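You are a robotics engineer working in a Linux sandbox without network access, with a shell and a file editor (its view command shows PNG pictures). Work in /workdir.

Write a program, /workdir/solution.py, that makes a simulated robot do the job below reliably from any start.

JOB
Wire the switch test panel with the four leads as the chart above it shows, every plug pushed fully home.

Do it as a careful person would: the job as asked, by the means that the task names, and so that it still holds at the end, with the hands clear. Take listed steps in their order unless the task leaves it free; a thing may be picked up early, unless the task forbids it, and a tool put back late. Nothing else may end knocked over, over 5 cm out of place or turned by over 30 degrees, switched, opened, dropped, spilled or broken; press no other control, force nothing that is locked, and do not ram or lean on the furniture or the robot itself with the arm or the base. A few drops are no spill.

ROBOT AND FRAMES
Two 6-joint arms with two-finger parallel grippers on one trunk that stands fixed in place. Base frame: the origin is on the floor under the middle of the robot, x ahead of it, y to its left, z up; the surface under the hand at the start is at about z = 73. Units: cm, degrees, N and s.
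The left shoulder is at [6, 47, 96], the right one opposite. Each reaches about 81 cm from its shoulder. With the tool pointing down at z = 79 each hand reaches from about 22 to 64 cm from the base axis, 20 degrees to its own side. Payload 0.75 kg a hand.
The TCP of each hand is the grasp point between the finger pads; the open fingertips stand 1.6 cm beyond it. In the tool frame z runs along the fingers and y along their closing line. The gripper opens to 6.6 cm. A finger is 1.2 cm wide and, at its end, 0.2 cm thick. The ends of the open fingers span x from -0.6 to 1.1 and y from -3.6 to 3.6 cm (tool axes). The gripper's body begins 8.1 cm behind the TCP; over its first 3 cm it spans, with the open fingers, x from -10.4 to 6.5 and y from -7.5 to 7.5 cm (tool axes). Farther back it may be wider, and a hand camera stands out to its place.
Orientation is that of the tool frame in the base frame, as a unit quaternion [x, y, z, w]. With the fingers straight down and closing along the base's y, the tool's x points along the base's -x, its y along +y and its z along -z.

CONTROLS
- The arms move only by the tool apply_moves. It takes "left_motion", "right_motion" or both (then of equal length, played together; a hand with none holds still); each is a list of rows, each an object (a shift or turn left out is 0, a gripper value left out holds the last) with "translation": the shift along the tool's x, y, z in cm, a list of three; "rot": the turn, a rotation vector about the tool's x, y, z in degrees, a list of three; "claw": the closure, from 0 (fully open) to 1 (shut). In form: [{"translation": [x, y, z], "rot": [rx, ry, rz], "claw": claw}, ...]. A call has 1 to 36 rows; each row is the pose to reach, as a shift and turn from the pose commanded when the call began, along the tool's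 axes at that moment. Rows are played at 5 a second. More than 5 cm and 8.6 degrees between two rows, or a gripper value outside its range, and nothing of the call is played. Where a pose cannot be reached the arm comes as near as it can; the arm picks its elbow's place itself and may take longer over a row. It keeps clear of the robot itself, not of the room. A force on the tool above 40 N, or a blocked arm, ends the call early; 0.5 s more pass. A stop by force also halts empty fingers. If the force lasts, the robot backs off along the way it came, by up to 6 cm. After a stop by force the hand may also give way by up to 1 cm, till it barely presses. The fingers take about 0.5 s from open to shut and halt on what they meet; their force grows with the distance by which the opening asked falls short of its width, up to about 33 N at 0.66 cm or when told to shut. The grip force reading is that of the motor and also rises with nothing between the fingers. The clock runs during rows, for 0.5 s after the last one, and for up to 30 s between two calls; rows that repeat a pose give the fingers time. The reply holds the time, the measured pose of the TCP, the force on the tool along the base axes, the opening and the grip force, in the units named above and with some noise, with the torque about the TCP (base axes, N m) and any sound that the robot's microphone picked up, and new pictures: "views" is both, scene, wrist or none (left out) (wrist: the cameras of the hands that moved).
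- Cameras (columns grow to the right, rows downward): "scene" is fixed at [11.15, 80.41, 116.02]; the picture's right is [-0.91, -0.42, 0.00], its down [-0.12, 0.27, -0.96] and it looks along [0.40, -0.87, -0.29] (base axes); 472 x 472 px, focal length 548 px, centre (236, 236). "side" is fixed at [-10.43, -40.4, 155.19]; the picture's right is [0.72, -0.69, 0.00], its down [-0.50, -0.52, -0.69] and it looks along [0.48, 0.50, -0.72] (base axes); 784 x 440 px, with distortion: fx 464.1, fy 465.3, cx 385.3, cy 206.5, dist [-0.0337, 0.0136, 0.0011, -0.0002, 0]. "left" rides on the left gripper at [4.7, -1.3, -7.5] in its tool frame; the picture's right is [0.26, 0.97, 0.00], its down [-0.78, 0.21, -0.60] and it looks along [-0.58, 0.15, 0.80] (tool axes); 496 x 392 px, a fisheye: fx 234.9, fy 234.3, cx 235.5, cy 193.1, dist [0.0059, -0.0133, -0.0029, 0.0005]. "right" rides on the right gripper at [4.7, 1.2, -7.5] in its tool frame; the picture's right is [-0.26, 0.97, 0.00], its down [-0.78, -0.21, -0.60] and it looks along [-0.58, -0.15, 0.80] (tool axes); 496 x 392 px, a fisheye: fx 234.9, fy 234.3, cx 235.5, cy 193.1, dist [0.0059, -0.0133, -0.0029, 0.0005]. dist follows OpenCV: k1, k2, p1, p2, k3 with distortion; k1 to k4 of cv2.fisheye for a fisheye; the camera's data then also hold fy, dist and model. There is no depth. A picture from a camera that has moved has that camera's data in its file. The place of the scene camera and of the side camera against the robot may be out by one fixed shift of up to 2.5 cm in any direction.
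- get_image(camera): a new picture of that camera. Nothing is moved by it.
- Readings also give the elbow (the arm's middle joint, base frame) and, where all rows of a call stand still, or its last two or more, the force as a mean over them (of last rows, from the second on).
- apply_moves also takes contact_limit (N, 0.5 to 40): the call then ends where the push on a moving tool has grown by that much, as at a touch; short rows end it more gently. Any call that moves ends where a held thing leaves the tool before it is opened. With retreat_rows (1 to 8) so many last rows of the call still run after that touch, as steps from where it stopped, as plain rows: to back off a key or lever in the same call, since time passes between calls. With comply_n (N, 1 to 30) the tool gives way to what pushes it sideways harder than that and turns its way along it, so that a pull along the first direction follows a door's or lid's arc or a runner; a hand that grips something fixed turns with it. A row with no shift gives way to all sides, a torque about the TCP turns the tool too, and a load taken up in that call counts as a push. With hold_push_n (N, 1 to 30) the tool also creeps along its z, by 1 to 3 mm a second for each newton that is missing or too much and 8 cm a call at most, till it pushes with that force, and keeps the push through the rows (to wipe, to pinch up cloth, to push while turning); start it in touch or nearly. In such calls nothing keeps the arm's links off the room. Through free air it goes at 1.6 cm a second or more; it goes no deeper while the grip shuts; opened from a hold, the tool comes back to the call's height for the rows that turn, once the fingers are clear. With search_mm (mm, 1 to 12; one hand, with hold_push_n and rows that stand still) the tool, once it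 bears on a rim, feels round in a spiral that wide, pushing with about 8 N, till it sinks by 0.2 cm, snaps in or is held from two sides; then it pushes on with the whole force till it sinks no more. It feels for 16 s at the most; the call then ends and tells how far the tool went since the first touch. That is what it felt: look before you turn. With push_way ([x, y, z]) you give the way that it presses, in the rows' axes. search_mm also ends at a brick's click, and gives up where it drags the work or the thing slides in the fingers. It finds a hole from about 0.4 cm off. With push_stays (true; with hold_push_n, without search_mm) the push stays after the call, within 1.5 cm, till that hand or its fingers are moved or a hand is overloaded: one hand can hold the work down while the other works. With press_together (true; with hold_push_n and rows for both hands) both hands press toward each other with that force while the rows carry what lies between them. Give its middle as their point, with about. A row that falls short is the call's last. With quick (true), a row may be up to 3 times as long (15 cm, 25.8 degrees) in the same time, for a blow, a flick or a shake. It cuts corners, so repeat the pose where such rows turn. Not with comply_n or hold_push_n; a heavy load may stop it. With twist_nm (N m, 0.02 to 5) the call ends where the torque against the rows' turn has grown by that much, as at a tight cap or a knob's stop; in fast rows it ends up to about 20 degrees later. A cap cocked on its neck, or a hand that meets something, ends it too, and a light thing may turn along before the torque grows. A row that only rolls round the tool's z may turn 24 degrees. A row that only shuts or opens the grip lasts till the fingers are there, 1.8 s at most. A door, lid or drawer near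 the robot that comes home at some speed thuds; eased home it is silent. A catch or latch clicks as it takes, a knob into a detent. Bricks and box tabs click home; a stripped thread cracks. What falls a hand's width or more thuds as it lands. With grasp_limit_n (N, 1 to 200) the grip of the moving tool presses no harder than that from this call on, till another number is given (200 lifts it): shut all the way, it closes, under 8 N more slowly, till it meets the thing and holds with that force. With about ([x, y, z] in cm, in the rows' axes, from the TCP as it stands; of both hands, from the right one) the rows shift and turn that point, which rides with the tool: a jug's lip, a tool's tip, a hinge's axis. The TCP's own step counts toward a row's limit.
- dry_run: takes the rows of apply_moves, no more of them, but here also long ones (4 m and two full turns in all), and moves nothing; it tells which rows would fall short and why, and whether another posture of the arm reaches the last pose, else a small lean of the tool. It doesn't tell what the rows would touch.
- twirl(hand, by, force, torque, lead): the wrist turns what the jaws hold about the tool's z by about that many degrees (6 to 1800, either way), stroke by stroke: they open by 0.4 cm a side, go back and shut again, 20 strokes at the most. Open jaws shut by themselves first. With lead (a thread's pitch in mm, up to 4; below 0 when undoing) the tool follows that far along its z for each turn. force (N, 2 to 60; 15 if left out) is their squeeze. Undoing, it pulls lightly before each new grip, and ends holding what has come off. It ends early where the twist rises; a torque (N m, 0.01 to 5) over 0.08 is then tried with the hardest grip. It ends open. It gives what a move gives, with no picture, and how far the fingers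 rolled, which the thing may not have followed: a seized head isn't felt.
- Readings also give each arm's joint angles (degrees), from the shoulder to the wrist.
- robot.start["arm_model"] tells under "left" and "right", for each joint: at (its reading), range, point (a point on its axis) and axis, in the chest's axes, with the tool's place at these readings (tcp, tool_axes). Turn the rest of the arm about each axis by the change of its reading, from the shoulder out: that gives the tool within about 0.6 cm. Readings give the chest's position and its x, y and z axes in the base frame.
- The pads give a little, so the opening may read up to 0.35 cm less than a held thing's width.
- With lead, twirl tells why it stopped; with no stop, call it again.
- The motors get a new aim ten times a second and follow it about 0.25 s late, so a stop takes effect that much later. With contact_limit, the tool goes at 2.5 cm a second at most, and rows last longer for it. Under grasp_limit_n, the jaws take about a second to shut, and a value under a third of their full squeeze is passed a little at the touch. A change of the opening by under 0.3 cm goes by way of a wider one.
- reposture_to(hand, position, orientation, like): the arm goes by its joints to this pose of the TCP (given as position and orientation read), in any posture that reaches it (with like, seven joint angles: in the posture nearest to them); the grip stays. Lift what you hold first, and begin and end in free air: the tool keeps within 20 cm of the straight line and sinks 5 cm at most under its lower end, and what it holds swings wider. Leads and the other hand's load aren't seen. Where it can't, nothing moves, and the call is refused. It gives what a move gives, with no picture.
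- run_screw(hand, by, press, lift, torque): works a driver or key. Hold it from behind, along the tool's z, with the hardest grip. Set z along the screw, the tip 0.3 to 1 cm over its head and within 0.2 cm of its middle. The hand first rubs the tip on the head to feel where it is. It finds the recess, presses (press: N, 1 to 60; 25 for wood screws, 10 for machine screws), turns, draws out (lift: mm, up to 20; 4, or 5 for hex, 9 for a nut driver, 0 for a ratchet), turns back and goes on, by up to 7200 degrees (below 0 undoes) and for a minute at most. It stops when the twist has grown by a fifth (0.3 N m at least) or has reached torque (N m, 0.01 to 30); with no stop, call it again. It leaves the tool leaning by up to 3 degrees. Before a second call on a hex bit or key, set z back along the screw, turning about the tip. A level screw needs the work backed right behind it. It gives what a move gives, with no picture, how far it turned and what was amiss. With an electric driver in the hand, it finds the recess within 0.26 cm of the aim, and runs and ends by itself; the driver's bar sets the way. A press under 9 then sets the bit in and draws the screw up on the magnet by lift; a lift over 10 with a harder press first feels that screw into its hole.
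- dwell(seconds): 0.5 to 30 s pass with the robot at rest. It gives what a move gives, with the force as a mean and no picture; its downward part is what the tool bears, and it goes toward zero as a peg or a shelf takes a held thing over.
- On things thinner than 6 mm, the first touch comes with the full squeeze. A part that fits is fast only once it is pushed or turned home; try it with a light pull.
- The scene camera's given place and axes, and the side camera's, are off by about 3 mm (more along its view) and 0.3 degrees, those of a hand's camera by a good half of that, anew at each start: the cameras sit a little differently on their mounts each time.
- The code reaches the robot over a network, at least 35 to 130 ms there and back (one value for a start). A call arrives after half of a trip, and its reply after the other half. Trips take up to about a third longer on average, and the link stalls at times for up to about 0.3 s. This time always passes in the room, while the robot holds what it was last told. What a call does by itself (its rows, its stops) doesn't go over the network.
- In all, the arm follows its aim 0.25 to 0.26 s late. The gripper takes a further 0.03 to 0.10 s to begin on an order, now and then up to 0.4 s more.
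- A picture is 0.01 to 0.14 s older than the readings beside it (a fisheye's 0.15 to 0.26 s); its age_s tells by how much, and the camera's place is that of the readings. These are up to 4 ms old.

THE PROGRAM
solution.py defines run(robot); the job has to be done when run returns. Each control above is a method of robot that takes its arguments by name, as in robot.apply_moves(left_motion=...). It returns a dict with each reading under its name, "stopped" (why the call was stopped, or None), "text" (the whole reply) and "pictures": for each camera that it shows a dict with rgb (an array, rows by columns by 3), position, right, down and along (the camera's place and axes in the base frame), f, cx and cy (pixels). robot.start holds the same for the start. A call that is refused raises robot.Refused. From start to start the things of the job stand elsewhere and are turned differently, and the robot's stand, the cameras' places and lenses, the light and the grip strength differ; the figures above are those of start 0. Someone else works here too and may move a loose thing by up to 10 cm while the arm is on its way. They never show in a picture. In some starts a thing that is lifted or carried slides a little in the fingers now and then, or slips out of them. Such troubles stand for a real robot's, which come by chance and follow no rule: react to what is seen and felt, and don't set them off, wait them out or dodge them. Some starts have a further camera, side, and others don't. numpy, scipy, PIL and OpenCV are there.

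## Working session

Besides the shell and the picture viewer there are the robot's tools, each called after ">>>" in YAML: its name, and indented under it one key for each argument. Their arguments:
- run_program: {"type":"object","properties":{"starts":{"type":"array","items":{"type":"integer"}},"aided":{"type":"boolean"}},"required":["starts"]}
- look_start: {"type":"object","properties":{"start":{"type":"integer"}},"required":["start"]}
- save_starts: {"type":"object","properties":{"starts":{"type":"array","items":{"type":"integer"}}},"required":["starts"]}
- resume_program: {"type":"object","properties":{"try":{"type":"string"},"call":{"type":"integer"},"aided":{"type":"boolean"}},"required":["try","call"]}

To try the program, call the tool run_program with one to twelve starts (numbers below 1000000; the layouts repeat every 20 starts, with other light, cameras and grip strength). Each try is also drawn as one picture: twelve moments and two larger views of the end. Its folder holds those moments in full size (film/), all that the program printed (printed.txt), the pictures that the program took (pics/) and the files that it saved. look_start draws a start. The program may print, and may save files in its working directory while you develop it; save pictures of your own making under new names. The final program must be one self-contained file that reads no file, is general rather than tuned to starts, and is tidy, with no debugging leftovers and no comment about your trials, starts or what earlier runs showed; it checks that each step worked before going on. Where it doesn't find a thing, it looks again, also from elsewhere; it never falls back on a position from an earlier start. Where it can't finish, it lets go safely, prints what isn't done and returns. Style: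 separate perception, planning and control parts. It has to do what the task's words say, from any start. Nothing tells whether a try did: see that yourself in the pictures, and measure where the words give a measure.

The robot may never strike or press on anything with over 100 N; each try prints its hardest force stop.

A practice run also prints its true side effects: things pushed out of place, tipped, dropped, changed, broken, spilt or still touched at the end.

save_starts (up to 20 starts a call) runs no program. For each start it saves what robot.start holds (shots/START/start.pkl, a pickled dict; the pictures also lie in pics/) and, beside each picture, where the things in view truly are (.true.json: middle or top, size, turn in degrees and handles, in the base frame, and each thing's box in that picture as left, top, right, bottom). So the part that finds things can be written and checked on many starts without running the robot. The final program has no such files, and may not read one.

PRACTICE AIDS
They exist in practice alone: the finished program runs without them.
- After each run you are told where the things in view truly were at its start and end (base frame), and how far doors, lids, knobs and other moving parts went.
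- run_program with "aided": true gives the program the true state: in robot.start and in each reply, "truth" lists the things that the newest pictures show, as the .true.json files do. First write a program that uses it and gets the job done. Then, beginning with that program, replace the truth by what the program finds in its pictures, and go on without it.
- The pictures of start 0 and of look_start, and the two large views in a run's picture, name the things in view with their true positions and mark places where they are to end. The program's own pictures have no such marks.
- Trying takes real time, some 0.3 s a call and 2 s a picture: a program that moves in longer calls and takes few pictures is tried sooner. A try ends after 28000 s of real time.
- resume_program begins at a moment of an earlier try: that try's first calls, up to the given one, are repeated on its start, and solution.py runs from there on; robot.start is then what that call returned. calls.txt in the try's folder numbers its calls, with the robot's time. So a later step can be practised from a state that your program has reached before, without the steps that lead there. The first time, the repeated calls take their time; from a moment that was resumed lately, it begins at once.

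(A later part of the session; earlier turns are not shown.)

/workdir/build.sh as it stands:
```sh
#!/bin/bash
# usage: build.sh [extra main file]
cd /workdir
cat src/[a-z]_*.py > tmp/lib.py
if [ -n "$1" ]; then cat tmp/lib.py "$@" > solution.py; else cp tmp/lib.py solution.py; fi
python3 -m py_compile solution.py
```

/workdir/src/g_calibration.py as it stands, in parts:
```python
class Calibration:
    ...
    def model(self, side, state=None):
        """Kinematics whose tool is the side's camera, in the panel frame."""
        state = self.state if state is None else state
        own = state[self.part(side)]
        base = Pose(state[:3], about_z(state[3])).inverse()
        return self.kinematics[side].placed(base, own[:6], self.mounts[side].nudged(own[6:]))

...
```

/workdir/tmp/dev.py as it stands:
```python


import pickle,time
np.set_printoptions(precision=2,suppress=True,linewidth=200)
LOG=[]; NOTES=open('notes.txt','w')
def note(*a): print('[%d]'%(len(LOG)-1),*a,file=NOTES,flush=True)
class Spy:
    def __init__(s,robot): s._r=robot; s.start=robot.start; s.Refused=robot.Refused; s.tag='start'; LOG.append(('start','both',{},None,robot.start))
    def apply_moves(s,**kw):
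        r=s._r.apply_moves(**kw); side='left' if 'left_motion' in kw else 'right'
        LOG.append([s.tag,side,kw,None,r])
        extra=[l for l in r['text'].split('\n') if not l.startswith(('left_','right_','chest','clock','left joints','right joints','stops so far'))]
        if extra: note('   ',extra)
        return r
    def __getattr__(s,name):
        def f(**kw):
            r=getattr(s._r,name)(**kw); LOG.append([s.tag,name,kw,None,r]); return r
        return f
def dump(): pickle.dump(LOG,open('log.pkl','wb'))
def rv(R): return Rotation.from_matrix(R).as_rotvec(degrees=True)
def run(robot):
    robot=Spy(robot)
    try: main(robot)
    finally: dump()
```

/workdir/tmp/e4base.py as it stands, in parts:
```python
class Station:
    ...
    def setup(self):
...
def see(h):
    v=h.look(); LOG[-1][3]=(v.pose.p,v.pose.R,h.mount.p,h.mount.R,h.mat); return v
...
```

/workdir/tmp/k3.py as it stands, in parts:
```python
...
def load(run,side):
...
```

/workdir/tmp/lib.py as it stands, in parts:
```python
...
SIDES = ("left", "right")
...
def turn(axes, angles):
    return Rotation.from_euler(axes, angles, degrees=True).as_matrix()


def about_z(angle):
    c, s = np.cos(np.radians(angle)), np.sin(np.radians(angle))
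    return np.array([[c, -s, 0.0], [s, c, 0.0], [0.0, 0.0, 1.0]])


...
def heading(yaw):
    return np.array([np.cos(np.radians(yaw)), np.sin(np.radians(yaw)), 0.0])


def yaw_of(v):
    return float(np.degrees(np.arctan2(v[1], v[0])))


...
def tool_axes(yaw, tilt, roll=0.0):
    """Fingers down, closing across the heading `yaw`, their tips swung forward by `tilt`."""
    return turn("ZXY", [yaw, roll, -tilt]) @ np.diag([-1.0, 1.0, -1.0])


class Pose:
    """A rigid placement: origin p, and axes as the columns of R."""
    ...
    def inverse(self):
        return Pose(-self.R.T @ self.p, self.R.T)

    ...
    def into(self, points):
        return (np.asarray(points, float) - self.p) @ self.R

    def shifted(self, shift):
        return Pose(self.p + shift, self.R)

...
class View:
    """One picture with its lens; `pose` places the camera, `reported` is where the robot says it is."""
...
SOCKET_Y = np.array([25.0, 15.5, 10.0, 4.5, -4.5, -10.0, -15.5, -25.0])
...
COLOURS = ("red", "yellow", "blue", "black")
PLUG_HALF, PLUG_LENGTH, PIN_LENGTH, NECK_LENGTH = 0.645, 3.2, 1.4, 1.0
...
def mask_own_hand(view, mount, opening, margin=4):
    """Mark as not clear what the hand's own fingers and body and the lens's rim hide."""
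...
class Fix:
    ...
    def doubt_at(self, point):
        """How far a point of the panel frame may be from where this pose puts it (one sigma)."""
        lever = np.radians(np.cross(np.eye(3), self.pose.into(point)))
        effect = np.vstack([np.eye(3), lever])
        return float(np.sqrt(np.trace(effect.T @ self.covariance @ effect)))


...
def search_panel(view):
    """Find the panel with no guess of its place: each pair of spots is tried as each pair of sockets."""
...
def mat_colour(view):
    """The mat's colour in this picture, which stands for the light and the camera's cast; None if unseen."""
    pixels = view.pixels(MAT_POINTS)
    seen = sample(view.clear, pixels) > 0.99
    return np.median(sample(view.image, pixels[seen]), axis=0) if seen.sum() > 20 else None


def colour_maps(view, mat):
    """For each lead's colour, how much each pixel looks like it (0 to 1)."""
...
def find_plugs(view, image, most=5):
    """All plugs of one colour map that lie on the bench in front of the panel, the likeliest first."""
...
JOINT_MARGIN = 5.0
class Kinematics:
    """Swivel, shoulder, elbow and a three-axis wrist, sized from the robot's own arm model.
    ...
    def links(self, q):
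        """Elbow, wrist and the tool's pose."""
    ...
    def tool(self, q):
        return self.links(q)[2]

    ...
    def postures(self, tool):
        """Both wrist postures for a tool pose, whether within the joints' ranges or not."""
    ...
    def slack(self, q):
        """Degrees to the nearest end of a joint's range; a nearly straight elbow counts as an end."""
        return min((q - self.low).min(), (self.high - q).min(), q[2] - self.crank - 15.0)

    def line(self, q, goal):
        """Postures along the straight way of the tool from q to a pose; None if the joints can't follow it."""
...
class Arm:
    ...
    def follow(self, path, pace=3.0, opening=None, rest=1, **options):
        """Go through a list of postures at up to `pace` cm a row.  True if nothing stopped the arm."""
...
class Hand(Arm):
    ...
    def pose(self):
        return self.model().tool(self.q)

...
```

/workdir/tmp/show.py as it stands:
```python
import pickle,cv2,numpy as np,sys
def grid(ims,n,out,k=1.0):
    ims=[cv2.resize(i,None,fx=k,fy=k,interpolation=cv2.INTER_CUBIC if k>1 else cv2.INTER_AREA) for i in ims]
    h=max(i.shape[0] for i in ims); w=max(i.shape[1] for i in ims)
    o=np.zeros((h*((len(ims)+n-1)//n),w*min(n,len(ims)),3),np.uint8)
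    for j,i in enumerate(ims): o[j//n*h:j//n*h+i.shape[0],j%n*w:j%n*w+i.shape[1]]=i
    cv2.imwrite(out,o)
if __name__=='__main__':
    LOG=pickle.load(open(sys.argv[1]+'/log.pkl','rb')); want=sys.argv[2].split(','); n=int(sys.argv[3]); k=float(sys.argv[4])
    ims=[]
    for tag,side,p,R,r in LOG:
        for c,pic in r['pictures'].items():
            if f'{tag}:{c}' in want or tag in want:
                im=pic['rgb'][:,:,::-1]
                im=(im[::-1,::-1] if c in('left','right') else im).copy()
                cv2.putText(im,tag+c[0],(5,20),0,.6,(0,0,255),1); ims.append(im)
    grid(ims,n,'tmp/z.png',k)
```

```bash
cd /workdir; ./build.sh; cd tmp; cat > lay.py <<'E'
import pickle,json,glob,time
from lib import *
np.set_printoptions(precision=1,suppress=True,linewidth=200)
out={}
for s in range(20):
    st=pickle.load(open(f'../shots/{s}/start.pkl','rb'))
    things={}
    for f in glob.glob(f'../shots/{s}/pics/*.true.json'):
        for t in json.load(open(f))['things']: things[(t['name'],tuple(t['centre']))]=t
    things=list(things.values())
    A,B=[],[]; Ts=[]
    for side in SIDES:
        v=View(st['pictures'][side]); tool=Pose(st[side+'_position'],Rotation.from_quat(st[side+'_orientation']).as_matrix())
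        mount=tool.inverse()@v.reported
        mask_own_hand(v,mount,6.6)
        fx=search_panel(v)
        if fx is None: print(s,side,'no panel'); continue
        T0=v.reported@fx.pose.inverse(); v.pose=fx.pose; Ts.append(T0)
        maps=colour_maps(v,mat_colour(v))
        for c in COLOURS[:3]:
            for p in find_plugs(v,maps[c]):
                if p.score<0.7: continue
                m=p.pose.out([-1.4,0,0]); tt=[t for t in things if t['name']==c+' plug']
                if not tt: continue
                t=min(tt,key=lambda t:np.linalg.norm(T0.out(m)[:2]-t['centre'][:2]))
                A.append(m[:2]); B.append(t['centre'][:2])
    A,B=np.array(A),np.array(B)
    if len(A)>=2:
        x0=np.r_[Ts[0].p[:2],yaw_of(Ts[0].R[:,0])]
        r=least_squares(lambda x:np.r_[(A@about_z(x[2])[:2,:2].T+x[:2]-B).ravel(),0.01*(x-x0)],x0,loss='soft_l1',f_scale=0.3)
        print(s,len(A),r.x,np.median(np.abs(r.fun)).round(2),sum('plug' in t['name'] for t in things),st['chest position'])
        out[s]=(r.x,things)
    else: print(s,'few',len(A))
pickle.dump(out,open('layouts.pkl','wb'))
E
python3 lay.py
```

```text
0 7 [50.1  2.   0.1] 0.04 8 [0.0, -0.01, 95.99]
1 right no panel
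1 3 [55.1 -8.   0.2] 0.04 8 [0.0, -0.01, 95.99]
2 left no panel
2 right no panel
2 few 0
3 4 [50.1  7.  -0. ] 0.03 8 [-0.01, -0.0, 96.0]
4 6 [55.1  2.   0.1] 0.06 8 [0.02, 0.02, 96.01]
5 5 [50.   2.  -0.1] 0.03 8 [0.0, 0.01, 96.0]
6 left no panel
6 4 [50.1  2.  -0.3] 0.03 8 [-0.0, -0.0, 96.0]
7 6 [55.1  2.   0.2] 0.03 8 [0.01, -0.0, 96.0]
8 5 [55.1 -7.9  0.1] 0.06 8 [-0.0, -0.01, 95.99]
9 3 [55.   2.1  0.3] 0.03 8 [0.01, 0.0, 96.01]
10 left no panel
10 4 [50.1 12.  -0. ] 0.02 8 [0.01, -0.01, 95.99]
11 6 [55.1  2.  -0.2] 0.05 8 [-0.0, 0.0, 96.0]
12 left no panel
12 3 [50.   2.1  0.1] 0.01 8 [-0.01, -0.01, 96.01]
13 2 [55.   2.1  0.6] 0.02 8 [-0.01, -0.01, 95.99]
14 3 [55.   2.1  0. ] 0.07 8 [-0.0, 0.02, 96.0]
15 6 [55.1  2.1  0.1] 0.05 8 [-0.01, 0.0, 96.01]
16 right no panel
16 4 [50.1  7.   0.3] 0.02 8 [0.0, 0.0, 95.99]
17 2 [50.  -3.2 -0.2] 0.0 8 [0.0, -0.0, 96.0]
18 left no panel
18 2 [50. 12.  0.] 0.01 8 [-0.0, 0.02, 95.98]
19 left no panel
19 2 [55.3 12.  -0.8] 0.01 8 [-0.0, -0.01, 96.01]
```

```bash
cd /workdir/tmp; cat > lay2.py <<'E'
import pickle,json,glob
from lib import *
from show import grid
out=pickle.load(open('layouts.pkl','rb'))
things={}
for f in glob.glob(f'../shots/2/pics/*.true.json'):
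    for t in json.load(open(f))['things']: things[(t['name'],tuple(t['centre']))]=t
out[2]=(np.array([55.,2,0]),list(things.values()))
C={'red':(0,0,220),'yellow':(0,190,220),'blue':(220,80,0),'black':(0,0,0)}
ims=[]; k=4
for s in range(20):
    x,things=out[s]; x=np.round(x); x[2]=0; out[s]=(x,things)
    im=np.full((45*k,96*k,3),235,np.uint8)
    P=lambda p:(int((48-p[1])*k),int((4-p[0])*k))
    cv2.line(im,P((0,30)),P((0,-30)),(90,90,90),1)
    for y,c in zip(SOCKET_Y,'red red yellow blue yellow blue black black'.split()): cv2.circle(im,P((1.5,y)),4,C[c],-1)
    cv2.line(im,P((-10,-x[1])),P((-40,-x[1])),(0,160,0),1); cv2.line(im,P((17-x[0],48)),P((17-x[0],-48)),(0,160,0),1)
    for t in things:
        c=C[t['name'].split()[0]]
        if 'plug' in t['name']:
            m=np.array(t['centre'])-[x[0],x[1],0]; h=heading(t['yaw']+90)
            cv2.line(im,P(m-2.3*h),P(m+1.0*h),c,4); cv2.line(im,P(m),P(m+2.8*h),c,1)
        else:
            cs=np.array(t['corners'])-[x[0],x[1],0]
            cv2.polylines(im,[np.array([P(p) for p in cs])],False,c,1)
    cv2.putText(im,f'{s} {x[0]:.0f},{x[1]:.0f}',(2,170),0,.45,(0,0,0),1); cv2.rectangle(im,(0,0),(96*k-1,45*k-1),(0,0,0),1)
    ims.append(im)
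grid(ims,4,'z.png')
pickle.dump(out,open('layouts.pkl','wb'))
E
python3 lay2.py
```

```text
(no output)
```

View /workdir/tmp/z.png

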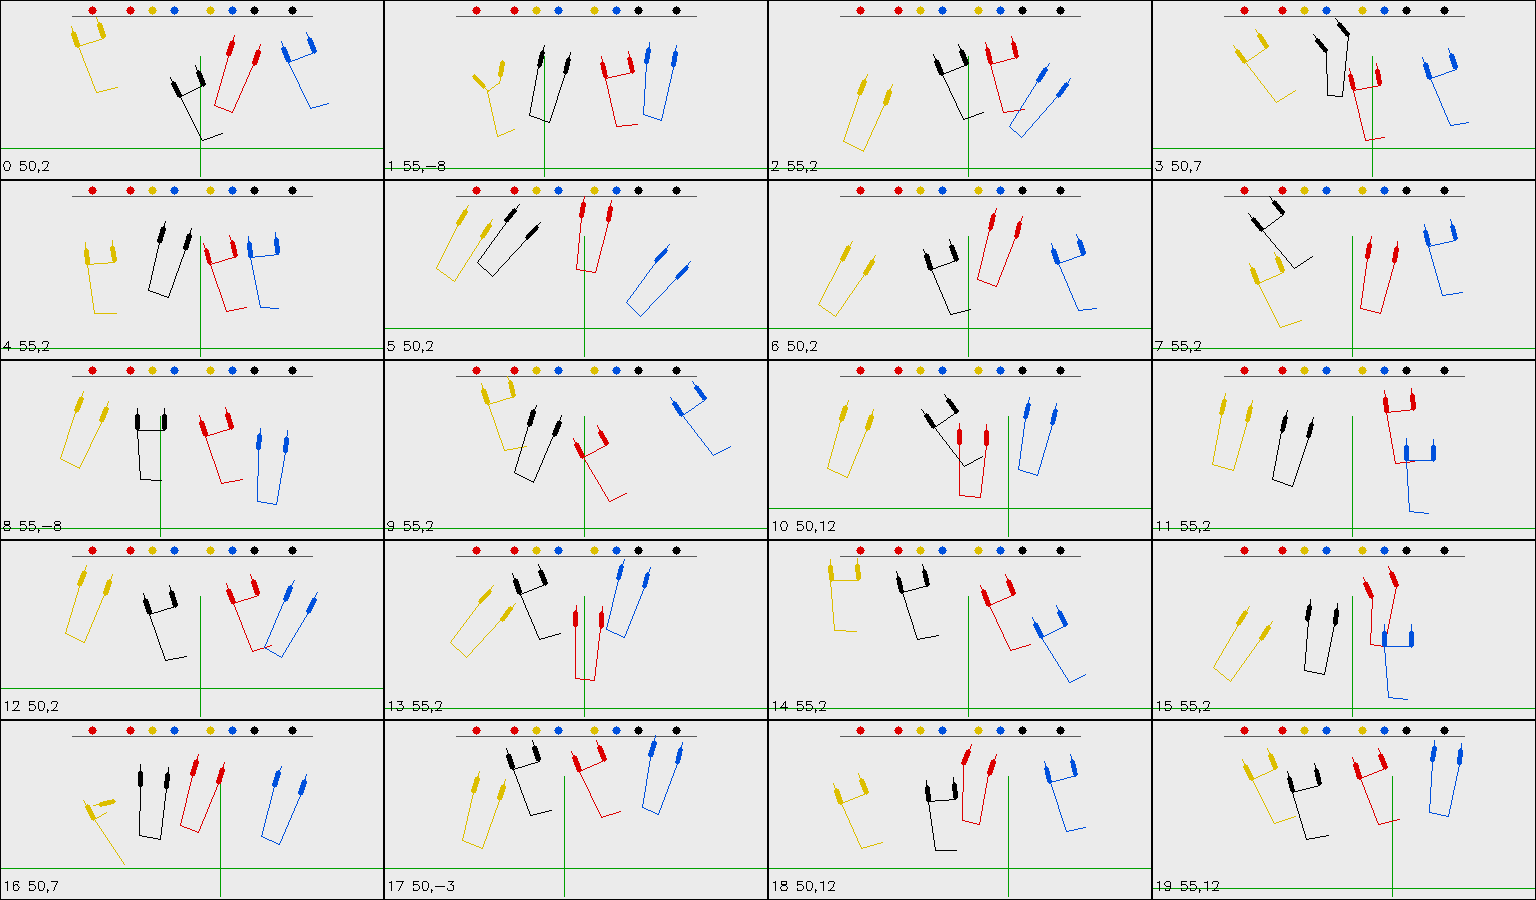

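```bash
cd /workdir/tmp; cat > r2.py <<'E'
import pickle
from lib import *
np.set_printoptions(precision=1,suppress=True,linewidth=200)
st=pickle.load(open('../shots/0/start.pkl','rb'))
K=Kinematics(st['arm_model']['left'],np.array(st['chest position']))
print(K.low,K.high,K.upper,K.fore,K.hand,K.shoulder,K.crank)
def best(pose):
    return max([K.slack(q) for q in K.postures(pose)],default=-99)
# insertion: furthest base y for left arm
for X in (50,55):
  for tilt in (35,40,48,55):
    row=[]
    for roll in (0,-15,-30,-45,-60):
        ok=[y for y in np.arange(-30,45,1.) if all(best(Pose([X+d,y,78],turn('x',roll))@Pose([-2.3,0,1.3],tool_axes(0,tilt)))>6 for d in (0.5,-4))]
        row.append((min(ok),max(ok),len(ok)-(max(ok)-min(ok)+1)))
    print(X,tilt,[tuple(int(v) for v in r) for r in row])
print('pick: range of y for left arm by x, heading (tilt 33..50)')
for X in (24,28,32,36,40,44,48):
    row=[]
    for yaw in (-180,-150,-120,-90,-60,-30,0,30,60,90,120,150):
        ok=[y for y in np.arange(-40,50,1.) if any(all(best(Pose([X,y,73.65+d],about_z(yaw))@Pose([-2.3,0,1.3],tool_axes(0,tilt)))>6 for d in (0,6)) for tilt in (33,40,50))]
        row.append('%d:%d..%d%s'%(yaw,min(ok),max(ok),'*' if len(ok)<max(ok)-min(ok)+1 else '') if ok else '%d:-'%yaw)
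    print(X,' '.join(row))
E
python3 r2.py
```

```text
[-175. -104.    2. -175. -105. -175.] [175.  70. 178. 175. 126. 175.] 30.589730302832027 29.997441557572873 19.97204796709641 [ 6. 47. 96.] 11.228968902564151
50 35 [(-2, 44, 0), (-7, 44, 0), (-10, 44, 0), (-12, 44, 0), (-13, 44, 0)]
50 40 [(-3, 44, 0), (-7, 44, 0), (-10, 44, 0), (-12, 44, 0), (-12, 44, 0)]
50 48 [(-3, 44, 0), (-7, 44, 0), (-9, 44, 0), (-11, 44, 0), (-11, 44, 0)]
50 55 [(-3, 44, 0), (-6, 44, 0), (-8, 44, 0), (-9, 44, 0), (-9, 44, 0)]
55 35 [(1, 44, 0), (-3, 44, 0), (-7, 44, 0), (-9, 44, 0), (-9, 44, 0)]
55 40 [(1, 44, 0), (-3, 44, 0), (-7, 44, 0), (-9, 44, 0), (-8, 44, 0)]
55 48 [(0, 44, 0), (-4, 44, 0), (-6, 44, 0), (-8, 44, 0), (-7, 44, 0)]
55 55 [(0, 44, 0), (-3, 44, 0), (-5, 44, 0), (-6, 44, 0), (-6, 44, 0)]
pick: range of y for left arm by x, heading (tilt 33..50)
24 -180:0..37 -150:-8..47 -120:-16..49 -90:-22..49 -60:-22..49 -30:-16..49* 0:-9..38 30:-3..46 60:3..49 90:7..49 120:35..49 150:5..49*
28 -180:3..36 -150:-5..48 -120:-14..49 -90:-20..49 -60:-21..49 -30:-16..49 0:-9..42 30:-2..49 60:4..49 90:8..49 120:31..49 150:8..49*
32 -180:6..35 -150:-2..49 -120:-11..49 -90:-19..49 -60:-20..49 -30:-15..49 0:-8..49 30:-1..49 60:5..49 90:10..49 120:27..49 150:11..49*
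36 -180:10..34 -150:2..49 -120:-8..49 -90:-16..49 -60:-18..49 -30:-14..49 0:-7..49 30:0..49 60:7..49 90:12..49 120:19..49 150:15..49*
40 -180:15..34 -150:6..49 -120:-4..49 -90:-13..49 -60:-17..49 -30:-13..49 0:-6..49 30:2..49 60:9..49 90:15..49 120:19..49 150:42..49
44 -180:22..34 -150:12..49 -120:1..49 -90:-10..49 -60:-14..49 -30:-11..49 0:-4..49 30:4..49 60:11..49 90:18..49 120:23..49 150:40..49
48 -180:33..35 -150:21..49 -120:6..49 -90:-6..49 -60:-12..49 -30:-9..49 0:-2..49 30:6..49 60:14..49 90:22..49 120:29..49 150:37..49
```

```bash
cd /workdir; git init -q 2>/dev/null; mv src/g_calibration.py src/f2_tmp; cd src; mv f2_tmp g_calibration.py; cat > g_room.py <<'E'
# ======================================================================================
# Planning: keeping clear of things
# ======================================================================================

# Boxes in the panel frame: the panel, two switches, the lamp, chart and wall, and the next workplace.
FIXTURES = np.array([[(0.0, -30.0, 0.0), (10.0, 30.0, 16.9)],
                     [(-2.2, 6.2, 9.0), (0.0, 13.8, 16.3)], [(-2.2, -13.8, 9.0), (0.0, -6.2, 16.3)],
                     [(-2.6, -27.2, 10.3), (0.0, -22.8, 14.8)], [(8.0, -99.0, 0.0), (99.0, 99.0, 99.0)],
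                     [(-99.0, 47.0, 0.0), (99.0, 99.0, 5.0)], [(-8.0, 45.0, 0.0), (99.0, 99.0, 30.0)]])
# The robot's own deck, in the base frame.
DECK = np.array([[(-99.0, -99.0, 0.0), (17.5, 99.0, 83.5)]])
PLUG_BALLS = np.array([(1.0, 0.0, 0.0, 0.35), (-0.5, 0.0, 0.0, 0.75), (-1.25, 0.0, 0.0, 0.75), (-2.0, 0.0, 0.0, 0.75),
                       (-2.7, 0.0, 0.0, 0.75), (-3.7, 0.0, 0.0, 0.5)])
CABLE_ROOT = np.array([-PLUG_LENGTH - NECK_LENGTH, 0.0, 0.0])
CABLE_SPAN = 25.0


def hand_balls(opening):
    """Balls (x, y, z, radius) in the tool frame that cover the hand."""
    finger = np.array([(-0.1, 0.15, 1.4, 0.25), (0.65, 0.15, 1.4, 0.25), (0.25, 0.2, 0.5, 0.7), (0.25, 0.6, -1.0, 1.2),
                       (0.25, 1.2, -2.8, 1.6), (-0.6, 1.8, -4.7, 1.7), (1.1, 1.8, -4.7, 1.7)]) + [0.0, opening / 2.0, 0.0, 0.0]
    half = np.vstack([finger, [(0.0, 3.0, -8.7, 2.1), (0.0, 6.0, -8.7, 2.1), (5.0, 1.3, -8.2, 1.7),
                               (-9.4, 1.3, -11.3, 1.8), (-7.2, 1.3, -12.4, 1.8)]])
    body = [(0.0, 0.0, -8.7, 2.1), (-0.8, 0.0, -12.0, 3.6), (-0.5, 0.0, -16.0, 4.0), (0.0, 0.0, -20.0, 4.0)]
    return np.vstack([half, half * [1.0, -1.0, 1.0, 1.0], body])


def placed_balls(pose, balls):
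    return np.column_stack([pose.out(balls[:, :3]), balls[:, 3]])


def arm_balls(model, q, balls):
    """The balls that ride with the tool, and some along the forearm, at a posture."""
    elbow, wrist, tool = model.links(q)
    forearm = wrist + np.linspace(0.2, 1.0, 5)[:, None] * (elbow - wrist)
    return np.vstack([placed_balls(tool, balls), np.column_stack([forearm, np.full(len(forearm), 4.0)])])


def box_distance(points, boxes):
    beyond = np.maximum(boxes[:, 0] - points[..., None, :], points[..., None, :] - boxes[:, 1])
    return (np.linalg.norm(np.maximum(beyond, 0.0), axis=-1) + np.minimum(beyond.max(axis=-1), 0.0)).min(axis=-1)


class Router:
    """Finds ways for one arm that keep clear of the fixtures and of the balls `others`.

    With a plug in the hand (`hold`: its pose in the tool frame) they also keep it upright and, if its
    lead is tied to `anchor`, within the cable's span of that.
    """

    def __init__(self, model, others, opening, hold=None, anchor=None):
        self.model, self.others, self.hold, self.anchor = model, others, hold, anchor
        self.balls = hand_balls(opening)
        if hold is not None:
            self.balls = np.vstack([self.balls, placed_balls(hold, PLUG_BALLS[2:])])

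    def clearance(self, path):
        """For each posture, the room to the nearest thing and to the bench."""
        balls = np.array([arm_balls(self.model, q, self.balls) for q in path])
        points = balls[..., :3]
        room = np.minimum(box_distance(points, FIXTURES), box_distance(self.model.base.into(points), DECK))
        apart = np.linalg.norm(points[..., None, :] - self.others[:, :3], axis=-1) - self.others[:, 3]
        room = np.minimum(room, apart.min(axis=-1, initial=np.inf))
        return (room - balls[..., 3]).min(axis=1), (points[..., 2] - balls[..., 3]).min(axis=1)

    def postures(self, tool, slack=JOINT_MARGIN):
        return [q for q in self.model.postures(tool) if self.model.slack(q) > slack]

    def close_way(self, q, tool, margin=0.25):
        """The straight way to a pose near the work, or None."""
        path = self.model.line(q, tool)
        if path is None:
            return None
        room = self.clearance([q] + path)[0]
        return path if room[1:].min() > min(margin, room[0] - 0.1) else None

    def _safe(self, path):
        room, height = self.clearance(path)
        if room.min() < min(2.0, room[0] - 0.2, room[-1] - 0.2) or height.min() < min(4.0, height[0] - 0.2, height[-1] - 0.2):
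            return False
        if self.hold is None:
            return True
        plugs = [self.model.tool(q) @ self.hold for q in path]
        if min(plug.R[2, 2] for plug in plugs) < min(0.6, plugs[0].R[2, 2] - 0.1, plugs[-1].R[2, 2] - 0.1):
            return False
        spans = [0.0 if self.anchor is None else np.linalg.norm(plug.out(CABLE_ROOT) - self.anchor) for plug in plugs]
        return max(spans) < max(CABLE_SPAN, spans[0] + 0.5)

    def _leg(self, a, b):
        line = self.model.line(a, self.model.tool(b))
        smooth = line is not None and np.abs(line[-1] - b).max() < 1.0 and np.abs(np.diff([a] + line, axis=0)).max() < 9.0
        if smooth and self._safe([a] + line):
            return line
        swing = self.model.swing(a, b)
        return swing if swing is not None and min(map(self.model.slack, swing)) > 0.5 and self._safe([a] + swing) else None

    def _clearings(self, q):
        """Postures above and behind q, where the hand has more room."""
        tool = self.model.tool(q)
        lines = (self.model.line(q, tool.shifted(shift)) for shift in ([0, 0, 4], [-4, 0, 3], [-8, 0, 8], [-14, 0, 14]))
        return [line[-1] for line in lines if line is not None]

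    def _length(self, chain):
        return sum(np.linalg.norm((b - a) * [1.0, 1.0, 1.0, 0.3, 0.3, 0.3]) + 3.0 for a, b in zip(chain, chain[1:]))

    def far_way(self, q, goals):
        """The shortest safe way from q to one of the postures `goals`, or None."""
        if len(goals) == 1 and (direct := self._leg(q, goals[0])) is not None:
            return direct
        firsts = [[q]] + [[q, via] for via in self._clearings(q)]
        lasts = [last for goal in goals for last in [[goal]] + [[via, goal] for via in self._clearings(goal)]]
        legs = {}
        for chain in sorted((first + last for first in firsts for last in lasts), key=self._length):
            path = []
            for a, b in zip(chain, chain[1:]):
                key = (id(a), id(b))
                if key not in legs:
                    legs[key] = self._leg(a, b)
                if legs[key] is None:
                    break
                path += legs[key]
            else:
                return path
        return None


E
cd ..; cat > tmp/e10.py <<'E'
def main(robot):
    S=Station(robot); S.setup(); out=[]
    for s,h in S.hands.items(): see(h); out.append((s,'setup',h.view.rgb,h.reply['pictures'][s],h.view.pose.p,h.view.pose.R,h.mount.p,h.mount.R,h.opening,h.mat))
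    def post(h,x,y,z,tilt,yaw,tag):
        o=S.hands['right' if h.side=='left' else 'left']
        R=Router(h.model(),arm_balls(o.model(),o.q,hand_balls(6.6))+[0,0,0,2],6.6)
        path=R.far_way(h.q,R.postures(Pose([x,y,z],tool_axes(yaw,tilt))))
        if path is None: note('no way',tag); return
        robot.tag=tag; h.follow(path,rest=2,views='wrist'); see(h); note(tag,h.pose().p,h.fix.dots,h.fix.lines,h.fix.score,h.fix.doubt_at([-15,y,0]))
        out.append((h.side,tag,h.view.rgb,h.reply['pictures'][h.side],h.view.pose.p,h.view.pose.R,h.mount.p,h.mount.R,h.opening,h.mat))
    L,R=S.hands['left'],S.hands['right']
    post(L,-24,27,20,15,0,'outer'); post(R,-24,-27,20,15,0,'outer')
    post(L,-24,8,20,15,0,'inner'); post(L,-16,22,20,0,0,'top'); post(R,-24,-8,20,15,0,'inner'); post(R,-16,-22,20,0,0,'top')
    pickle.dump(out,open('views.pkl','wb'))
    LOG[:]=[]
E
./build.sh tmp/dev.py tmp/e4base.py tmp/e10.py
```

```text
(no output)
```

>>> run_program:
  starts: [20,21,22,23,24,25,26,27,28,29]
  aided: true

```text
start 20: the program ran to its end; ended at 24 s after 10 calls; force stops 0; side effects: none; picture: runs/010_start20/film.png
truly, at the start (base frame, cm): red test lead middle [31.7, -7.8, 73.3]; red plug middle [42.5, -7.8, 73.6], turned -109.0 degrees; red plug middle [40.3, -14.3, 73.6], turned -109.0 degrees; yellow test lead middle [36.2, 24.8, 73.3]; yellow plug middle [44.8, 31.3, 73.6], turned -71.0 degrees; yellow plug middle [47.0, 24.9, 73.6], turned -71.0 degrees; blue test lead middle [32.5, -28.1, 73.3]; blue plug middle [40.9, -21.3, 73.6], turned -69.0 degrees; blue plug middle [43.3, -27.7, 73.6], turned -69.0 degrees; black test lead middle [24.2, -1.1, 73.3]; black plug middle [32.1, 6.1, 73.6], turned -65.0 degrees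; black plug middle [35.0, 0.1, 73.6], turned -68.0 degrees
truly, at the end (base frame, cm): red test lead middle [31.7, -7.8, 73.3]; red plug middle [42.5, -7.8, 73.6], turned -109.0 degrees; red plug middle [40.3, -14.3, 73.6], turned -109.0 degrees; yellow test lead middle [36.2, 24.8, 73.3]; yellow plug middle [44.8, 31.3, 73.6], turned -71.0 degrees; yellow plug middle [47.0, 24.9, 73.6], turned -71.0 degrees; blue test lead middle [32.5, -28.1, 73.3]; blue plug middle [40.9, -21.3, 73.6], turned -69.0 degrees; blue plug middle [43.3, -27.7, 73.6], turned -69.0 degrees; black test lead middle [24.2, -1.1, 73.3]; black plug middle [32.1, 6.1, 73.6], turned -65.0 degrees; black plug middle [35.0, 0.1, 73.6], turned -68.0 degrees; thumb nut middle [48.0, 60.0, 73.6], turned -90.0 degrees

start 21: the program ran to its end; ended at 23 s after 10 calls; force stops 0; side effects: none; picture: runs/010_start21/film.png
truly, at the start (base frame, cm): red test lead middle [32.7, -20.2, 73.3]; red plug middle [42.1, -14.9, 73.6], turned -79.0 degrees; red plug middle [43.4, -21.6, 73.6], turned -79.0 degrees; yellow test lead middle [30.6, 11.1, 73.5]; yellow plug middle [38.1, 15.8, 73.7], turned 133.0 degrees; yellow plug middle [41.0, 10.7, 73.6], turned 80.0 degrees; blue test lead middle [35.0, -28.1, 73.3]; blue plug middle [45.6, -26.0, 73.6], turned -97.0 degrees; blue plug middle [44.8, -32.7, 73.6], turned -97.0 degrees; black test lead middle [34.1, -0.2, 73.3]; black plug middle [44.9, 0.6, 73.6], turned -104.0 degrees; black plug middle [43.1, -6.0, 73.6], turned -104.0 degrees
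truly, at the end (base frame, cm): red test lead middle [32.7, -20.2, 73.3]; red plug middle [42.1, -14.9, 73.6], turned -79.0 degrees; red plug middle [43.4, -21.6, 73.6], turned -79.0 degrees; yellow test lead middle [30.6, 11.1, 73.5]; yellow plug middle [38.1, 15.8, 73.7], turned 133.0 degrees; yellow plug middle [41.0, 10.7, 73.6], turned 80.0 degrees; blue test lead middle [35.0, -28.1, 73.3]; blue plug middle [45.6, -26.0, 73.6], turned -97.0 degrees; blue plug middle [44.8, -32.7, 73.6], turned -97.0 degrees; black test lead middle [34.1, -0.2, 73.3]; black plug middle [44.9, 0.6, 73.6], turned -104.0 degrees; black plug middle [43.1, -6.0, 73.6], turned -104.0 degrees

start 22: the program ran to its end; ended at 23 s after 10 calls; force stops 0; side effects: none; picture: runs/010_start22/film.png
truly, at the start (base frame, cm): red test lead middle [36.4, -10.6, 73.3]; red plug middle [45.6, -4.9, 73.6], turned -77.0 degrees; red plug middle [47.2, -11.6, 73.6], turned -77.0 degrees; yellow test lead middle [27.1, 26.8, 73.3]; yellow plug middle [37.8, 26.2, 73.6], turned -111.0 degrees; yellow plug middle [35.3, 19.9, 73.6], turned -111.0 degrees; blue test lead middle [30.6, -15.4, 73.4]; blue plug middle [40.8, -18.8, 73.7], turned -124.0 degrees; blue plug middle [37.0, -24.0, 73.6], turned -126.0 degrees; black test lead middle [34.6, 0.5, 73.3]; black plug middle [42.7, 7.5, 73.6], turned -67.0 degrees; black plug middle [45.3, 1.2, 73.6], turned -67.0 degrees
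truly, at the end (base frame, cm): red test lead middle [36.4, -10.6, 73.3]; red plug middle [45.6, -4.9, 73.6], turned -77.0 degrees; red plug middle [47.2, -11.6, 73.6], turned -77.0 degrees; yellow test lead middle [27.1, 26.8, 73.3]; yellow plug middle [37.8, 26.2, 73.6], turned -111.0 degrees; yellow plug middle [35.3, 19.9, 73.6], turned -111.0 degrees; blue test lead middle [30.6, -15.4, 73.4]; blue plug middle [40.8, -18.8, 73.7], turned -124.0 degrees; blue plug middle [37.0, -24.0, 73.6], turned -126.0 degrees; black test lead middle [34.6, 0.5, 73.3]; black plug middle [42.7, 7.5, 73.6], turned -67.0 degrees; black plug middle [45.3, 1.2, 73.6], turned -67.0 degrees; thumb nut middle [48.0, 60.0, 73.6], turned -90.0 degrees

start 23: the program ran to its end; ended at 24 s after 10 calls; force stops 0; side effects: none; picture: runs/010_start23/film.png
truly, at the start (base frame, cm): red test lead middle [24.6, 0.0, 73.3]; red plug middle [34.1, 5.1, 73.6], turned -80.0 degrees; red plug middle [35.3, -1.6, 73.6], turned -80.0 degrees; yellow test lead middle [34.0, 24.4, 73.3]; yellow plug middle [40.4, 33.1, 73.6], turned -55.0 degrees; yellow plug middle [44.3, 27.6, 73.6], turned -55.0 degrees; blue test lead middle [28.4, -20.4, 73.3]; blue plug middle [36.9, -13.7, 73.6], turned -70.0 degrees; blue plug middle [39.2, -20.1, 73.6], turned -70.0 degrees; black test lead middle [35.9, 8.2, 73.3]; black plug middle [43.2, 12.9, 73.6], turned -53.0 degrees; black plug middle [47.2, 7.5, 73.6], turned -53.0 degrees
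truly, at the end (base frame, cm): red test lead middle [24.6, 0.0, 73.3]; red plug middle [34.1, 5.1, 73.6], turned -80.0 degrees; red plug middle [35.3, -1.6, 73.6], turned -80.0 degrees; yellow test lead middle [34.0, 24.4, 73.3]; yellow plug middle [40.4, 33.1, 73.6], turned -55.0 degrees; yellow plug middle [44.3, 27.6, 73.6], turned -55.0 degrees; blue test lead middle [28.4, -20.4, 73.3]; blue plug middle [36.9, -13.7, 73.6], turned -70.0 degrees; blue plug middle [39.2, -20.1, 73.6], turned -70.0 degrees; black test lead middle [35.9, 8.2, 73.3]; black plug middle [43.2, 12.9, 73.6], turned -53.0 degrees; black plug middle [47.2, 7.5, 73.6], turned -53.0 degrees; thumb nut middle [48.0, 65.0, 73.6], turned -90.0 degrees

start 24: the program ran to its end; ended at 23 s after 10 calls; force stops 0; side effects: none; picture: runs/010_start24/film.png
truly, at the start (base frame, cm): red test lead middle [31.6, -7.9, 73.3]; red plug middle [40.5, -1.8, 73.6], turned -73.0 degrees; red plug middle [42.4, -8.3, 73.6], turned -73.0 degrees; yellow test lead middle [30.6, 24.1, 73.3]; yellow plug middle [40.5, 28.4, 73.6], turned -85.0 degrees; yellow plug middle [41.1, 21.7, 73.6], turned -85.0 degrees; blue test lead middle [32.5, -17.0, 73.3]; blue plug middle [42.2, -12.4, 73.6], turned -83.0 degrees; blue plug middle [43.1, -19.2, 73.6], turned -83.0 degrees; black test lead middle [35.2, 9.0, 73.3]; black plug middle [45.9, 9.5, 73.6], turned -106.0 degrees; black plug middle [44.1, 2.9, 73.6], turned -106.0 degrees
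truly, at the end (base frame, cm): red test lead middle [31.6, -7.9, 73.3]; red plug middle [40.5, -1.8, 73.6], turned -73.0 degrees; red plug middle [42.4, -8.3, 73.6], turned -73.0 degrees; yellow test lead middle [30.6, 24.1, 73.3]; yellow plug middle [40.5, 28.4, 73.6], turned -85.0 degrees; yellow plug middle [41.1, 21.7, 73.6], turned -85.0 degrees; blue test lead middle [32.5, -17.0, 73.3]; blue plug middle [42.2, -12.4, 73.6], turned -83.0 degrees; blue plug middle [43.1, -19.2, 73.6], turned -83.0 degrees; black test lead middle [35.2, 9.0, 73.3]; black plug middle [45.9, 9.5, 73.6], turned -106.0 degrees; black plug middle [44.1, 2.9, 73.6], turned -106.0 degrees; thumb nut middle [53.0, 60.0, 73.6], turned -90.0 degrees

start 25: the program ran to its end; ended at 24 s after 10 calls; force stops 0; side effects: none; picture: runs/010_start25/film.png
truly, at the start (base frame, cm): red test lead middle [36.5, -1.4, 73.3]; red plug middle [47.1, 0.3, 73.6], turned -99.0 degrees; red plug middle [46.1, -6.4, 73.6], turned -99.0 degrees; yellow test lead middle [34.6, 32.2, 73.3]; yellow plug middle [45.2, 30.2, 73.6], turned -119.0 degrees; yellow plug middle [41.8, 24.2, 73.6], turned -119.0 degrees; blue test lead middle [25.7, -15.7, 73.3]; blue plug middle [35.7, -19.7, 73.6], turned -130.0 degrees; blue plug middle [31.4, -24.9, 73.6], turned -130.0 degrees; black test lead middle [35.5, 21.6, 73.3]; black plug middle [45.6, 17.9, 73.6], turned -129.0 degrees; black plug middle [41.3, 12.6, 73.6], turned -129.0 degrees
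truly, at the end (base frame, cm): red test lead middle [36.5, -1.4, 73.3]; red plug middle [47.1, 0.3, 73.6], turned -99.0 degrees; red plug middle [46.1, -6.4, 73.6], turned -99.0 degrees; yellow test lead middle [34.6, 32.2, 73.3]; yellow plug middle [45.2, 30.2, 73.6], turned -119.0 degrees; yellow plug middle [41.8, 24.2, 73.6], turned -119.0 degrees; blue test lead middle [25.7, -15.7, 73.3]; blue plug middle [35.7, -19.7, 73.6], turned -130.0 degrees; blue plug middle [31.4, -24.9, 73.6], turned -130.0 degrees; black test lead middle [35.5, 21.6, 73.3]; black plug middle [45.6, 17.9, 73.6], turned -129.0 degrees; black plug middle [41.3, 12.6, 73.6], turned -129.0 degrees; thumb nut middle [48.0, 60.0, 73.6], turned -90.0 degrees

start 26: the program ran to its end; ended at 23 s after 10 calls; force stops 0; side effects: none; picture: runs/010_start26/film.png
truly, at the start (base frame, cm): red test lead middle [33.4, -6.4, 73.3]; red plug middle [44.1, -6.1, 73.6], turned -107.0 degrees; red plug middle [42.1, -12.7, 73.6], turned -107.0 degrees; yellow test lead middle [25.7, 32.6, 73.3]; yellow plug middle [36.2, 30.3, 73.6], turned -121.0 degrees; yellow plug middle [32.7, 24.5, 73.6], turned -121.0 degrees; blue test lead middle [27.0, -28.3, 73.3]; blue plug middle [35.5, -21.7, 73.6], turned -71.0 degrees; blue plug middle [37.8, -28.1, 73.6], turned -71.0 degrees; black test lead middle [25.6, 3.4, 73.3]; black plug middle [34.1, 10.1, 73.6], turned -70.0 degrees; black plug middle [36.4, 3.7, 73.6], turned -70.0 degrees
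truly, at the end (base frame, cm): red test lead middle [33.4, -6.4, 73.3]; red plug middle [44.1, -6.1, 73.6], turned -107.0 degrees; red plug middle [42.1, -12.7, 73.6], turned -107.0 degrees; yellow test lead middle [25.7, 32.6, 73.3]; yellow plug middle [36.2, 30.3, 73.6], turned -121.0 degrees; yellow plug middle [32.7, 24.5, 73.6], turned -121.0 degrees; blue test lead middle [27.0, -28.3, 73.3]; blue plug middle [35.5, -21.7, 73.6], turned -71.0 degrees; blue plug middle [37.8, -28.1, 73.6], turned -71.0 degrees; black test lead middle [25.6, 3.4, 73.3]; black plug middle [34.1, 10.1, 73.6], turned -70.0 degrees; black plug middle [36.4, 3.7, 73.6], turned -70.0 degrees; thumb nut middle [48.0, 60.0, 73.6], turned -90.0 degrees

start 27: the program ran to its end; ended at 23 s after 10 calls; force stops 0; side effects: none; picture: runs/010_start27/film.png
truly, at the start (base frame, cm): red test lead middle [31.3, -5.8, 73.3]; red plug middle [42.0, -4.3, 73.6], turned -100.0 degrees; red plug middle [40.8, -11.0, 73.6], turned -100.0 degrees; yellow test lead middle [27.7, 17.2, 73.3]; yellow plug middle [35.5, 24.5, 73.6], turned -66.0 degrees; yellow plug middle [38.4, 18.3, 73.6], turned -65.0 degrees; blue test lead middle [35.8, -24.1, 73.3]; blue plug middle [45.1, -18.6, 73.6], turned -78.0 degrees; blue plug middle [46.5, -25.3, 73.6], turned -78.0 degrees; black test lead middle [42.4, 15.2, 73.3]; black plug middle [48.4, 24.2, 73.6], turned -52.0 degrees; black plug middle [52.6, 18.8, 73.6], turned -52.0 degrees
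truly, at the end (base frame, cm): red test lead middle [31.3, -5.8, 73.3]; red plug middle [42.0, -4.3, 73.6], turned -100.0 degrees; red plug middle [40.8, -11.0, 73.6], turned -100.0 degrees; yellow test lead middle [27.7, 17.2, 73.3]; yellow plug middle [35.5, 24.5, 73.6], turned -66.0 degrees; yellow plug middle [38.4, 18.3, 73.6], turned -65.0 degrees; blue test lead middle [35.8, -24.1, 73.3]; blue plug middle [45.1, -18.6, 73.6], turned -78.0 degrees; blue plug middle [46.5, -25.3, 73.6], turned -78.0 degrees; black test lead middle [42.4, 15.2, 73.3]; black plug middle [48.4, 24.2, 73.6], turned -52.0 degrees; black plug middle [52.6, 18.8, 73.6], turned -52.0 degrees

start 28: the program ran to its end; ended at 24 s after 10 calls; force stops 0; side effects: none; picture: runs/010_start28/film.png
truly, at the start (base frame, cm): red test lead middle [33.6, -16.8, 73.3]; red plug middle [42.5, -10.6, 73.6], turned -73.0 degrees; red plug middle [44.4, -17.1, 73.6], turned -73.0 degrees; yellow test lead middle [37.7, 20.6, 73.3]; yellow plug middle [48.4, 20.1, 73.6], turned -111.0 degrees; yellow plug middle [46.0, 13.8, 73.6], turned -111.0 degrees; blue test lead middle [28.6, -27.3, 73.3]; blue plug middle [39.1, -24.8, 73.6], turned -95.0 degrees; blue plug middle [38.5, -31.6, 73.6], turned -95.0 degrees; black test lead middle [33.9, 2.2, 73.3]; black plug middle [44.1, 5.6, 73.6], turned -89.0 degrees; black plug middle [44.1, -1.2, 73.6], turned -89.0 degrees
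truly, at the end (base frame, cm): red test lead middle [33.6, -16.8, 73.3]; red plug middle [42.5, -10.6, 73.6], turned -73.0 degrees; red plug middle [44.4, -17.1, 73.6], turned -73.0 degrees; yellow test lead middle [37.7, 20.6, 73.3]; yellow plug middle [48.4, 20.1, 73.6], turned -111.0 degrees; yellow plug middle [46.0, 13.8, 73.6], turned -111.0 degrees; blue test lead middle [28.6, -27.3, 73.3]; blue plug middle [39.1, -24.8, 73.6], turned -95.0 degrees; blue plug middle [38.5, -31.6, 73.6], turned -95.0 degrees; black test lead middle [33.9, 2.2, 73.3]; black plug middle [44.1, 5.6, 73.6], turned -89.0 degrees; black plug middle [44.1, -1.2, 73.6], turned -89.0 degrees

start 29: the program ran to its end; ended at 24 s after 10 calls; force stops 0; side effects: none; picture: runs/010_start29/film.png
truly, at the start (base frame, cm): red test lead middle [29.4, -6.2, 73.3]; red plug middle [37.0, 1.4, 73.6], turned -63.0 degrees; red plug middle [40.1, -4.7, 73.6], turned -63.0 degrees; yellow test lead middle [41.6, 18.5, 73.4]; yellow plug middle [50.5, 24.7, 73.6], turned -74.0 degrees; yellow plug middle [52.3, 18.2, 73.6], turned -73.0 degrees; blue test lead middle [40.7, -31.6, 73.2]; blue plug middle [47.4, -23.1, 73.6], turned -56.0 degrees; blue plug middle [51.2, -28.8, 73.6], turned -56.0 degrees; black test lead middle [34.2, 13.3, 73.3]; black plug middle [45.1, 12.9, 73.7], turned -111.0 degrees; black plug middle [42.5, 6.6, 73.6], turned -111.0 degrees
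truly, at the end (base frame, cm): red test lead middle [29.4, -6.2, 73.3]; red plug middle [37.0, 1.4, 73.6], turned -63.0 degrees; red plug middle [40.1, -4.7, 73.6], turned -63.0 degrees; yellow test lead middle [41.6, 18.5, 73.4]; yellow plug middle [50.5, 24.7, 73.6], turned -74.0 degrees; yellow plug middle [52.3, 18.2, 73.6], turned -73.0 degrees; blue test lead middle [40.7, -31.6, 73.2]; blue plug middle [47.4, -23.1, 73.6], turned -56.0 degrees; blue plug middle [51.2, -28.8, 73.6], turned -56.0 degrees; black test lead middle [34.2, 13.3, 73.3]; black plug middle [45.1, 12.9, 73.7], turned -111.0 degrees; black plug middle [42.5, 6.6, 73.6], turned -111.0 degrees; thumb nut middle [53.0, 60.0, 73.6], turned -90.0 degrees
```

```bash
cd /workdir; cat runs/010_start2[0-3]/notes.txt; cat > tmp/sv.py <<'E'
import pickle,sys,time,glob
from lib import *
from show import grid
np.set_printoptions(precision=2,suppress=True,linewidth=200)
LAY=pickle.load(open('/workdir/tmp/layouts.pkl','rb'))
def load(s,run='010'):
    vs=[]
    for side,tag,rgb,pic,p,R,mp,mR,op,mat in pickle.load(open(f'/workdir/runs/{run}_start{s}/views.pkl','rb')):
        v=View(pic); mask_own_hand(v,Pose(mp,mR),op); v.pose=Pose(p,R); v.mat=mat; v.tag=tag+side[0]; v.maps=colour_maps(v,mat); vs.append(v)
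    return vs
def truth(s):
    x,th=LAY[s%20]
    return [(t['name'].split()[0],np.array(t['centre'])-[x[0],x[1],73],t['yaw']+90) for t in th if 'plug' in t['name']]
E
cd tmp; python3 - <<'E'
from sv import *
vs=load(20)+load(25)
grid([v.rgb[::-1,::-1,::-1].copy() for v in vs],4,'z.png',0.9)
E
```

```text
[5] outer [-24.06  26.96  20.18] 3 51 37.599999999999994 0.1616447644695706
[6] outer [-23.83 -27.13  20.15] 3 49 29.2 0.1530641811469071
[7] inner [-23.99   8.18  19.51] 8 57 51.0 0.11390534142707467
[8] top [-16.04  21.98  19.73] 2 47 29.0 0.12952571841338706
[9] inner [-23.86  -7.99  19.54] 8 58 52.0 0.11134294506852971
[10] top [-16.12 -21.9   19.8 ] 2 52 31.599999999999998 0.11998632078482586
[5] outer [-23.99  27.07  19.92] 3 51 38.0 0.1498125820661222
[6] outer [-24.07 -26.88  20.09] 3 51 34.4 0.15641979935607522
[7] inner [-23.89   7.92  20.13] 8 69 60.6 0.10844202596565518
[8] top [-16.    21.92  19.51] 2 53 34.599999999999994 0.11525847118084757
[9] inner [-23.82  -8.28  20.01] 9 63 60.0 0.10714730002114581
[10] top [-15.96 -21.62  20.2 ] 2 53 29.9 0.11936666206587841
[5] outer [-23.73  27.14  20.15] 3 40 31.0 0.16535210403833012
[6] outer [-23.98 -27.08  20.16] 3 53 34.8 0.139270476486447
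[7] inner [-24.06   8.14  19.48] 9 58 54.599999999999994 0.11012878807323355
[8] top [-16.03  21.72  19.35] 2 47 29.0 0.12063017628574026
[9] inner [-23.98  -8.14  19.58] 8 67 59.4 0.1066751156400563
[10] top [-16.1  -22.18  19.88] 2 51 31.4 0.12125146923686288
[5] outer [-23.75  27.07  20.08] 3 54 41.0 0.14327138078256546
[6] outer [-23.9  -27.19  20.04] 3 53 36.4 0.14674322024948994
[7] inner [-23.6    7.67  20.2 ] 8 73 63.8 0.10456105796794038
[8] top [-16.09  22.24  19.56] 2 57 39.0 0.10740104011716099
[9] inner [-24.35  -7.91  19.93] 9 69 63.6 0.10685333999726589
[10] top [-16.05 -22.21  19.38] 2 54 34.4 0.11402093015003252
```

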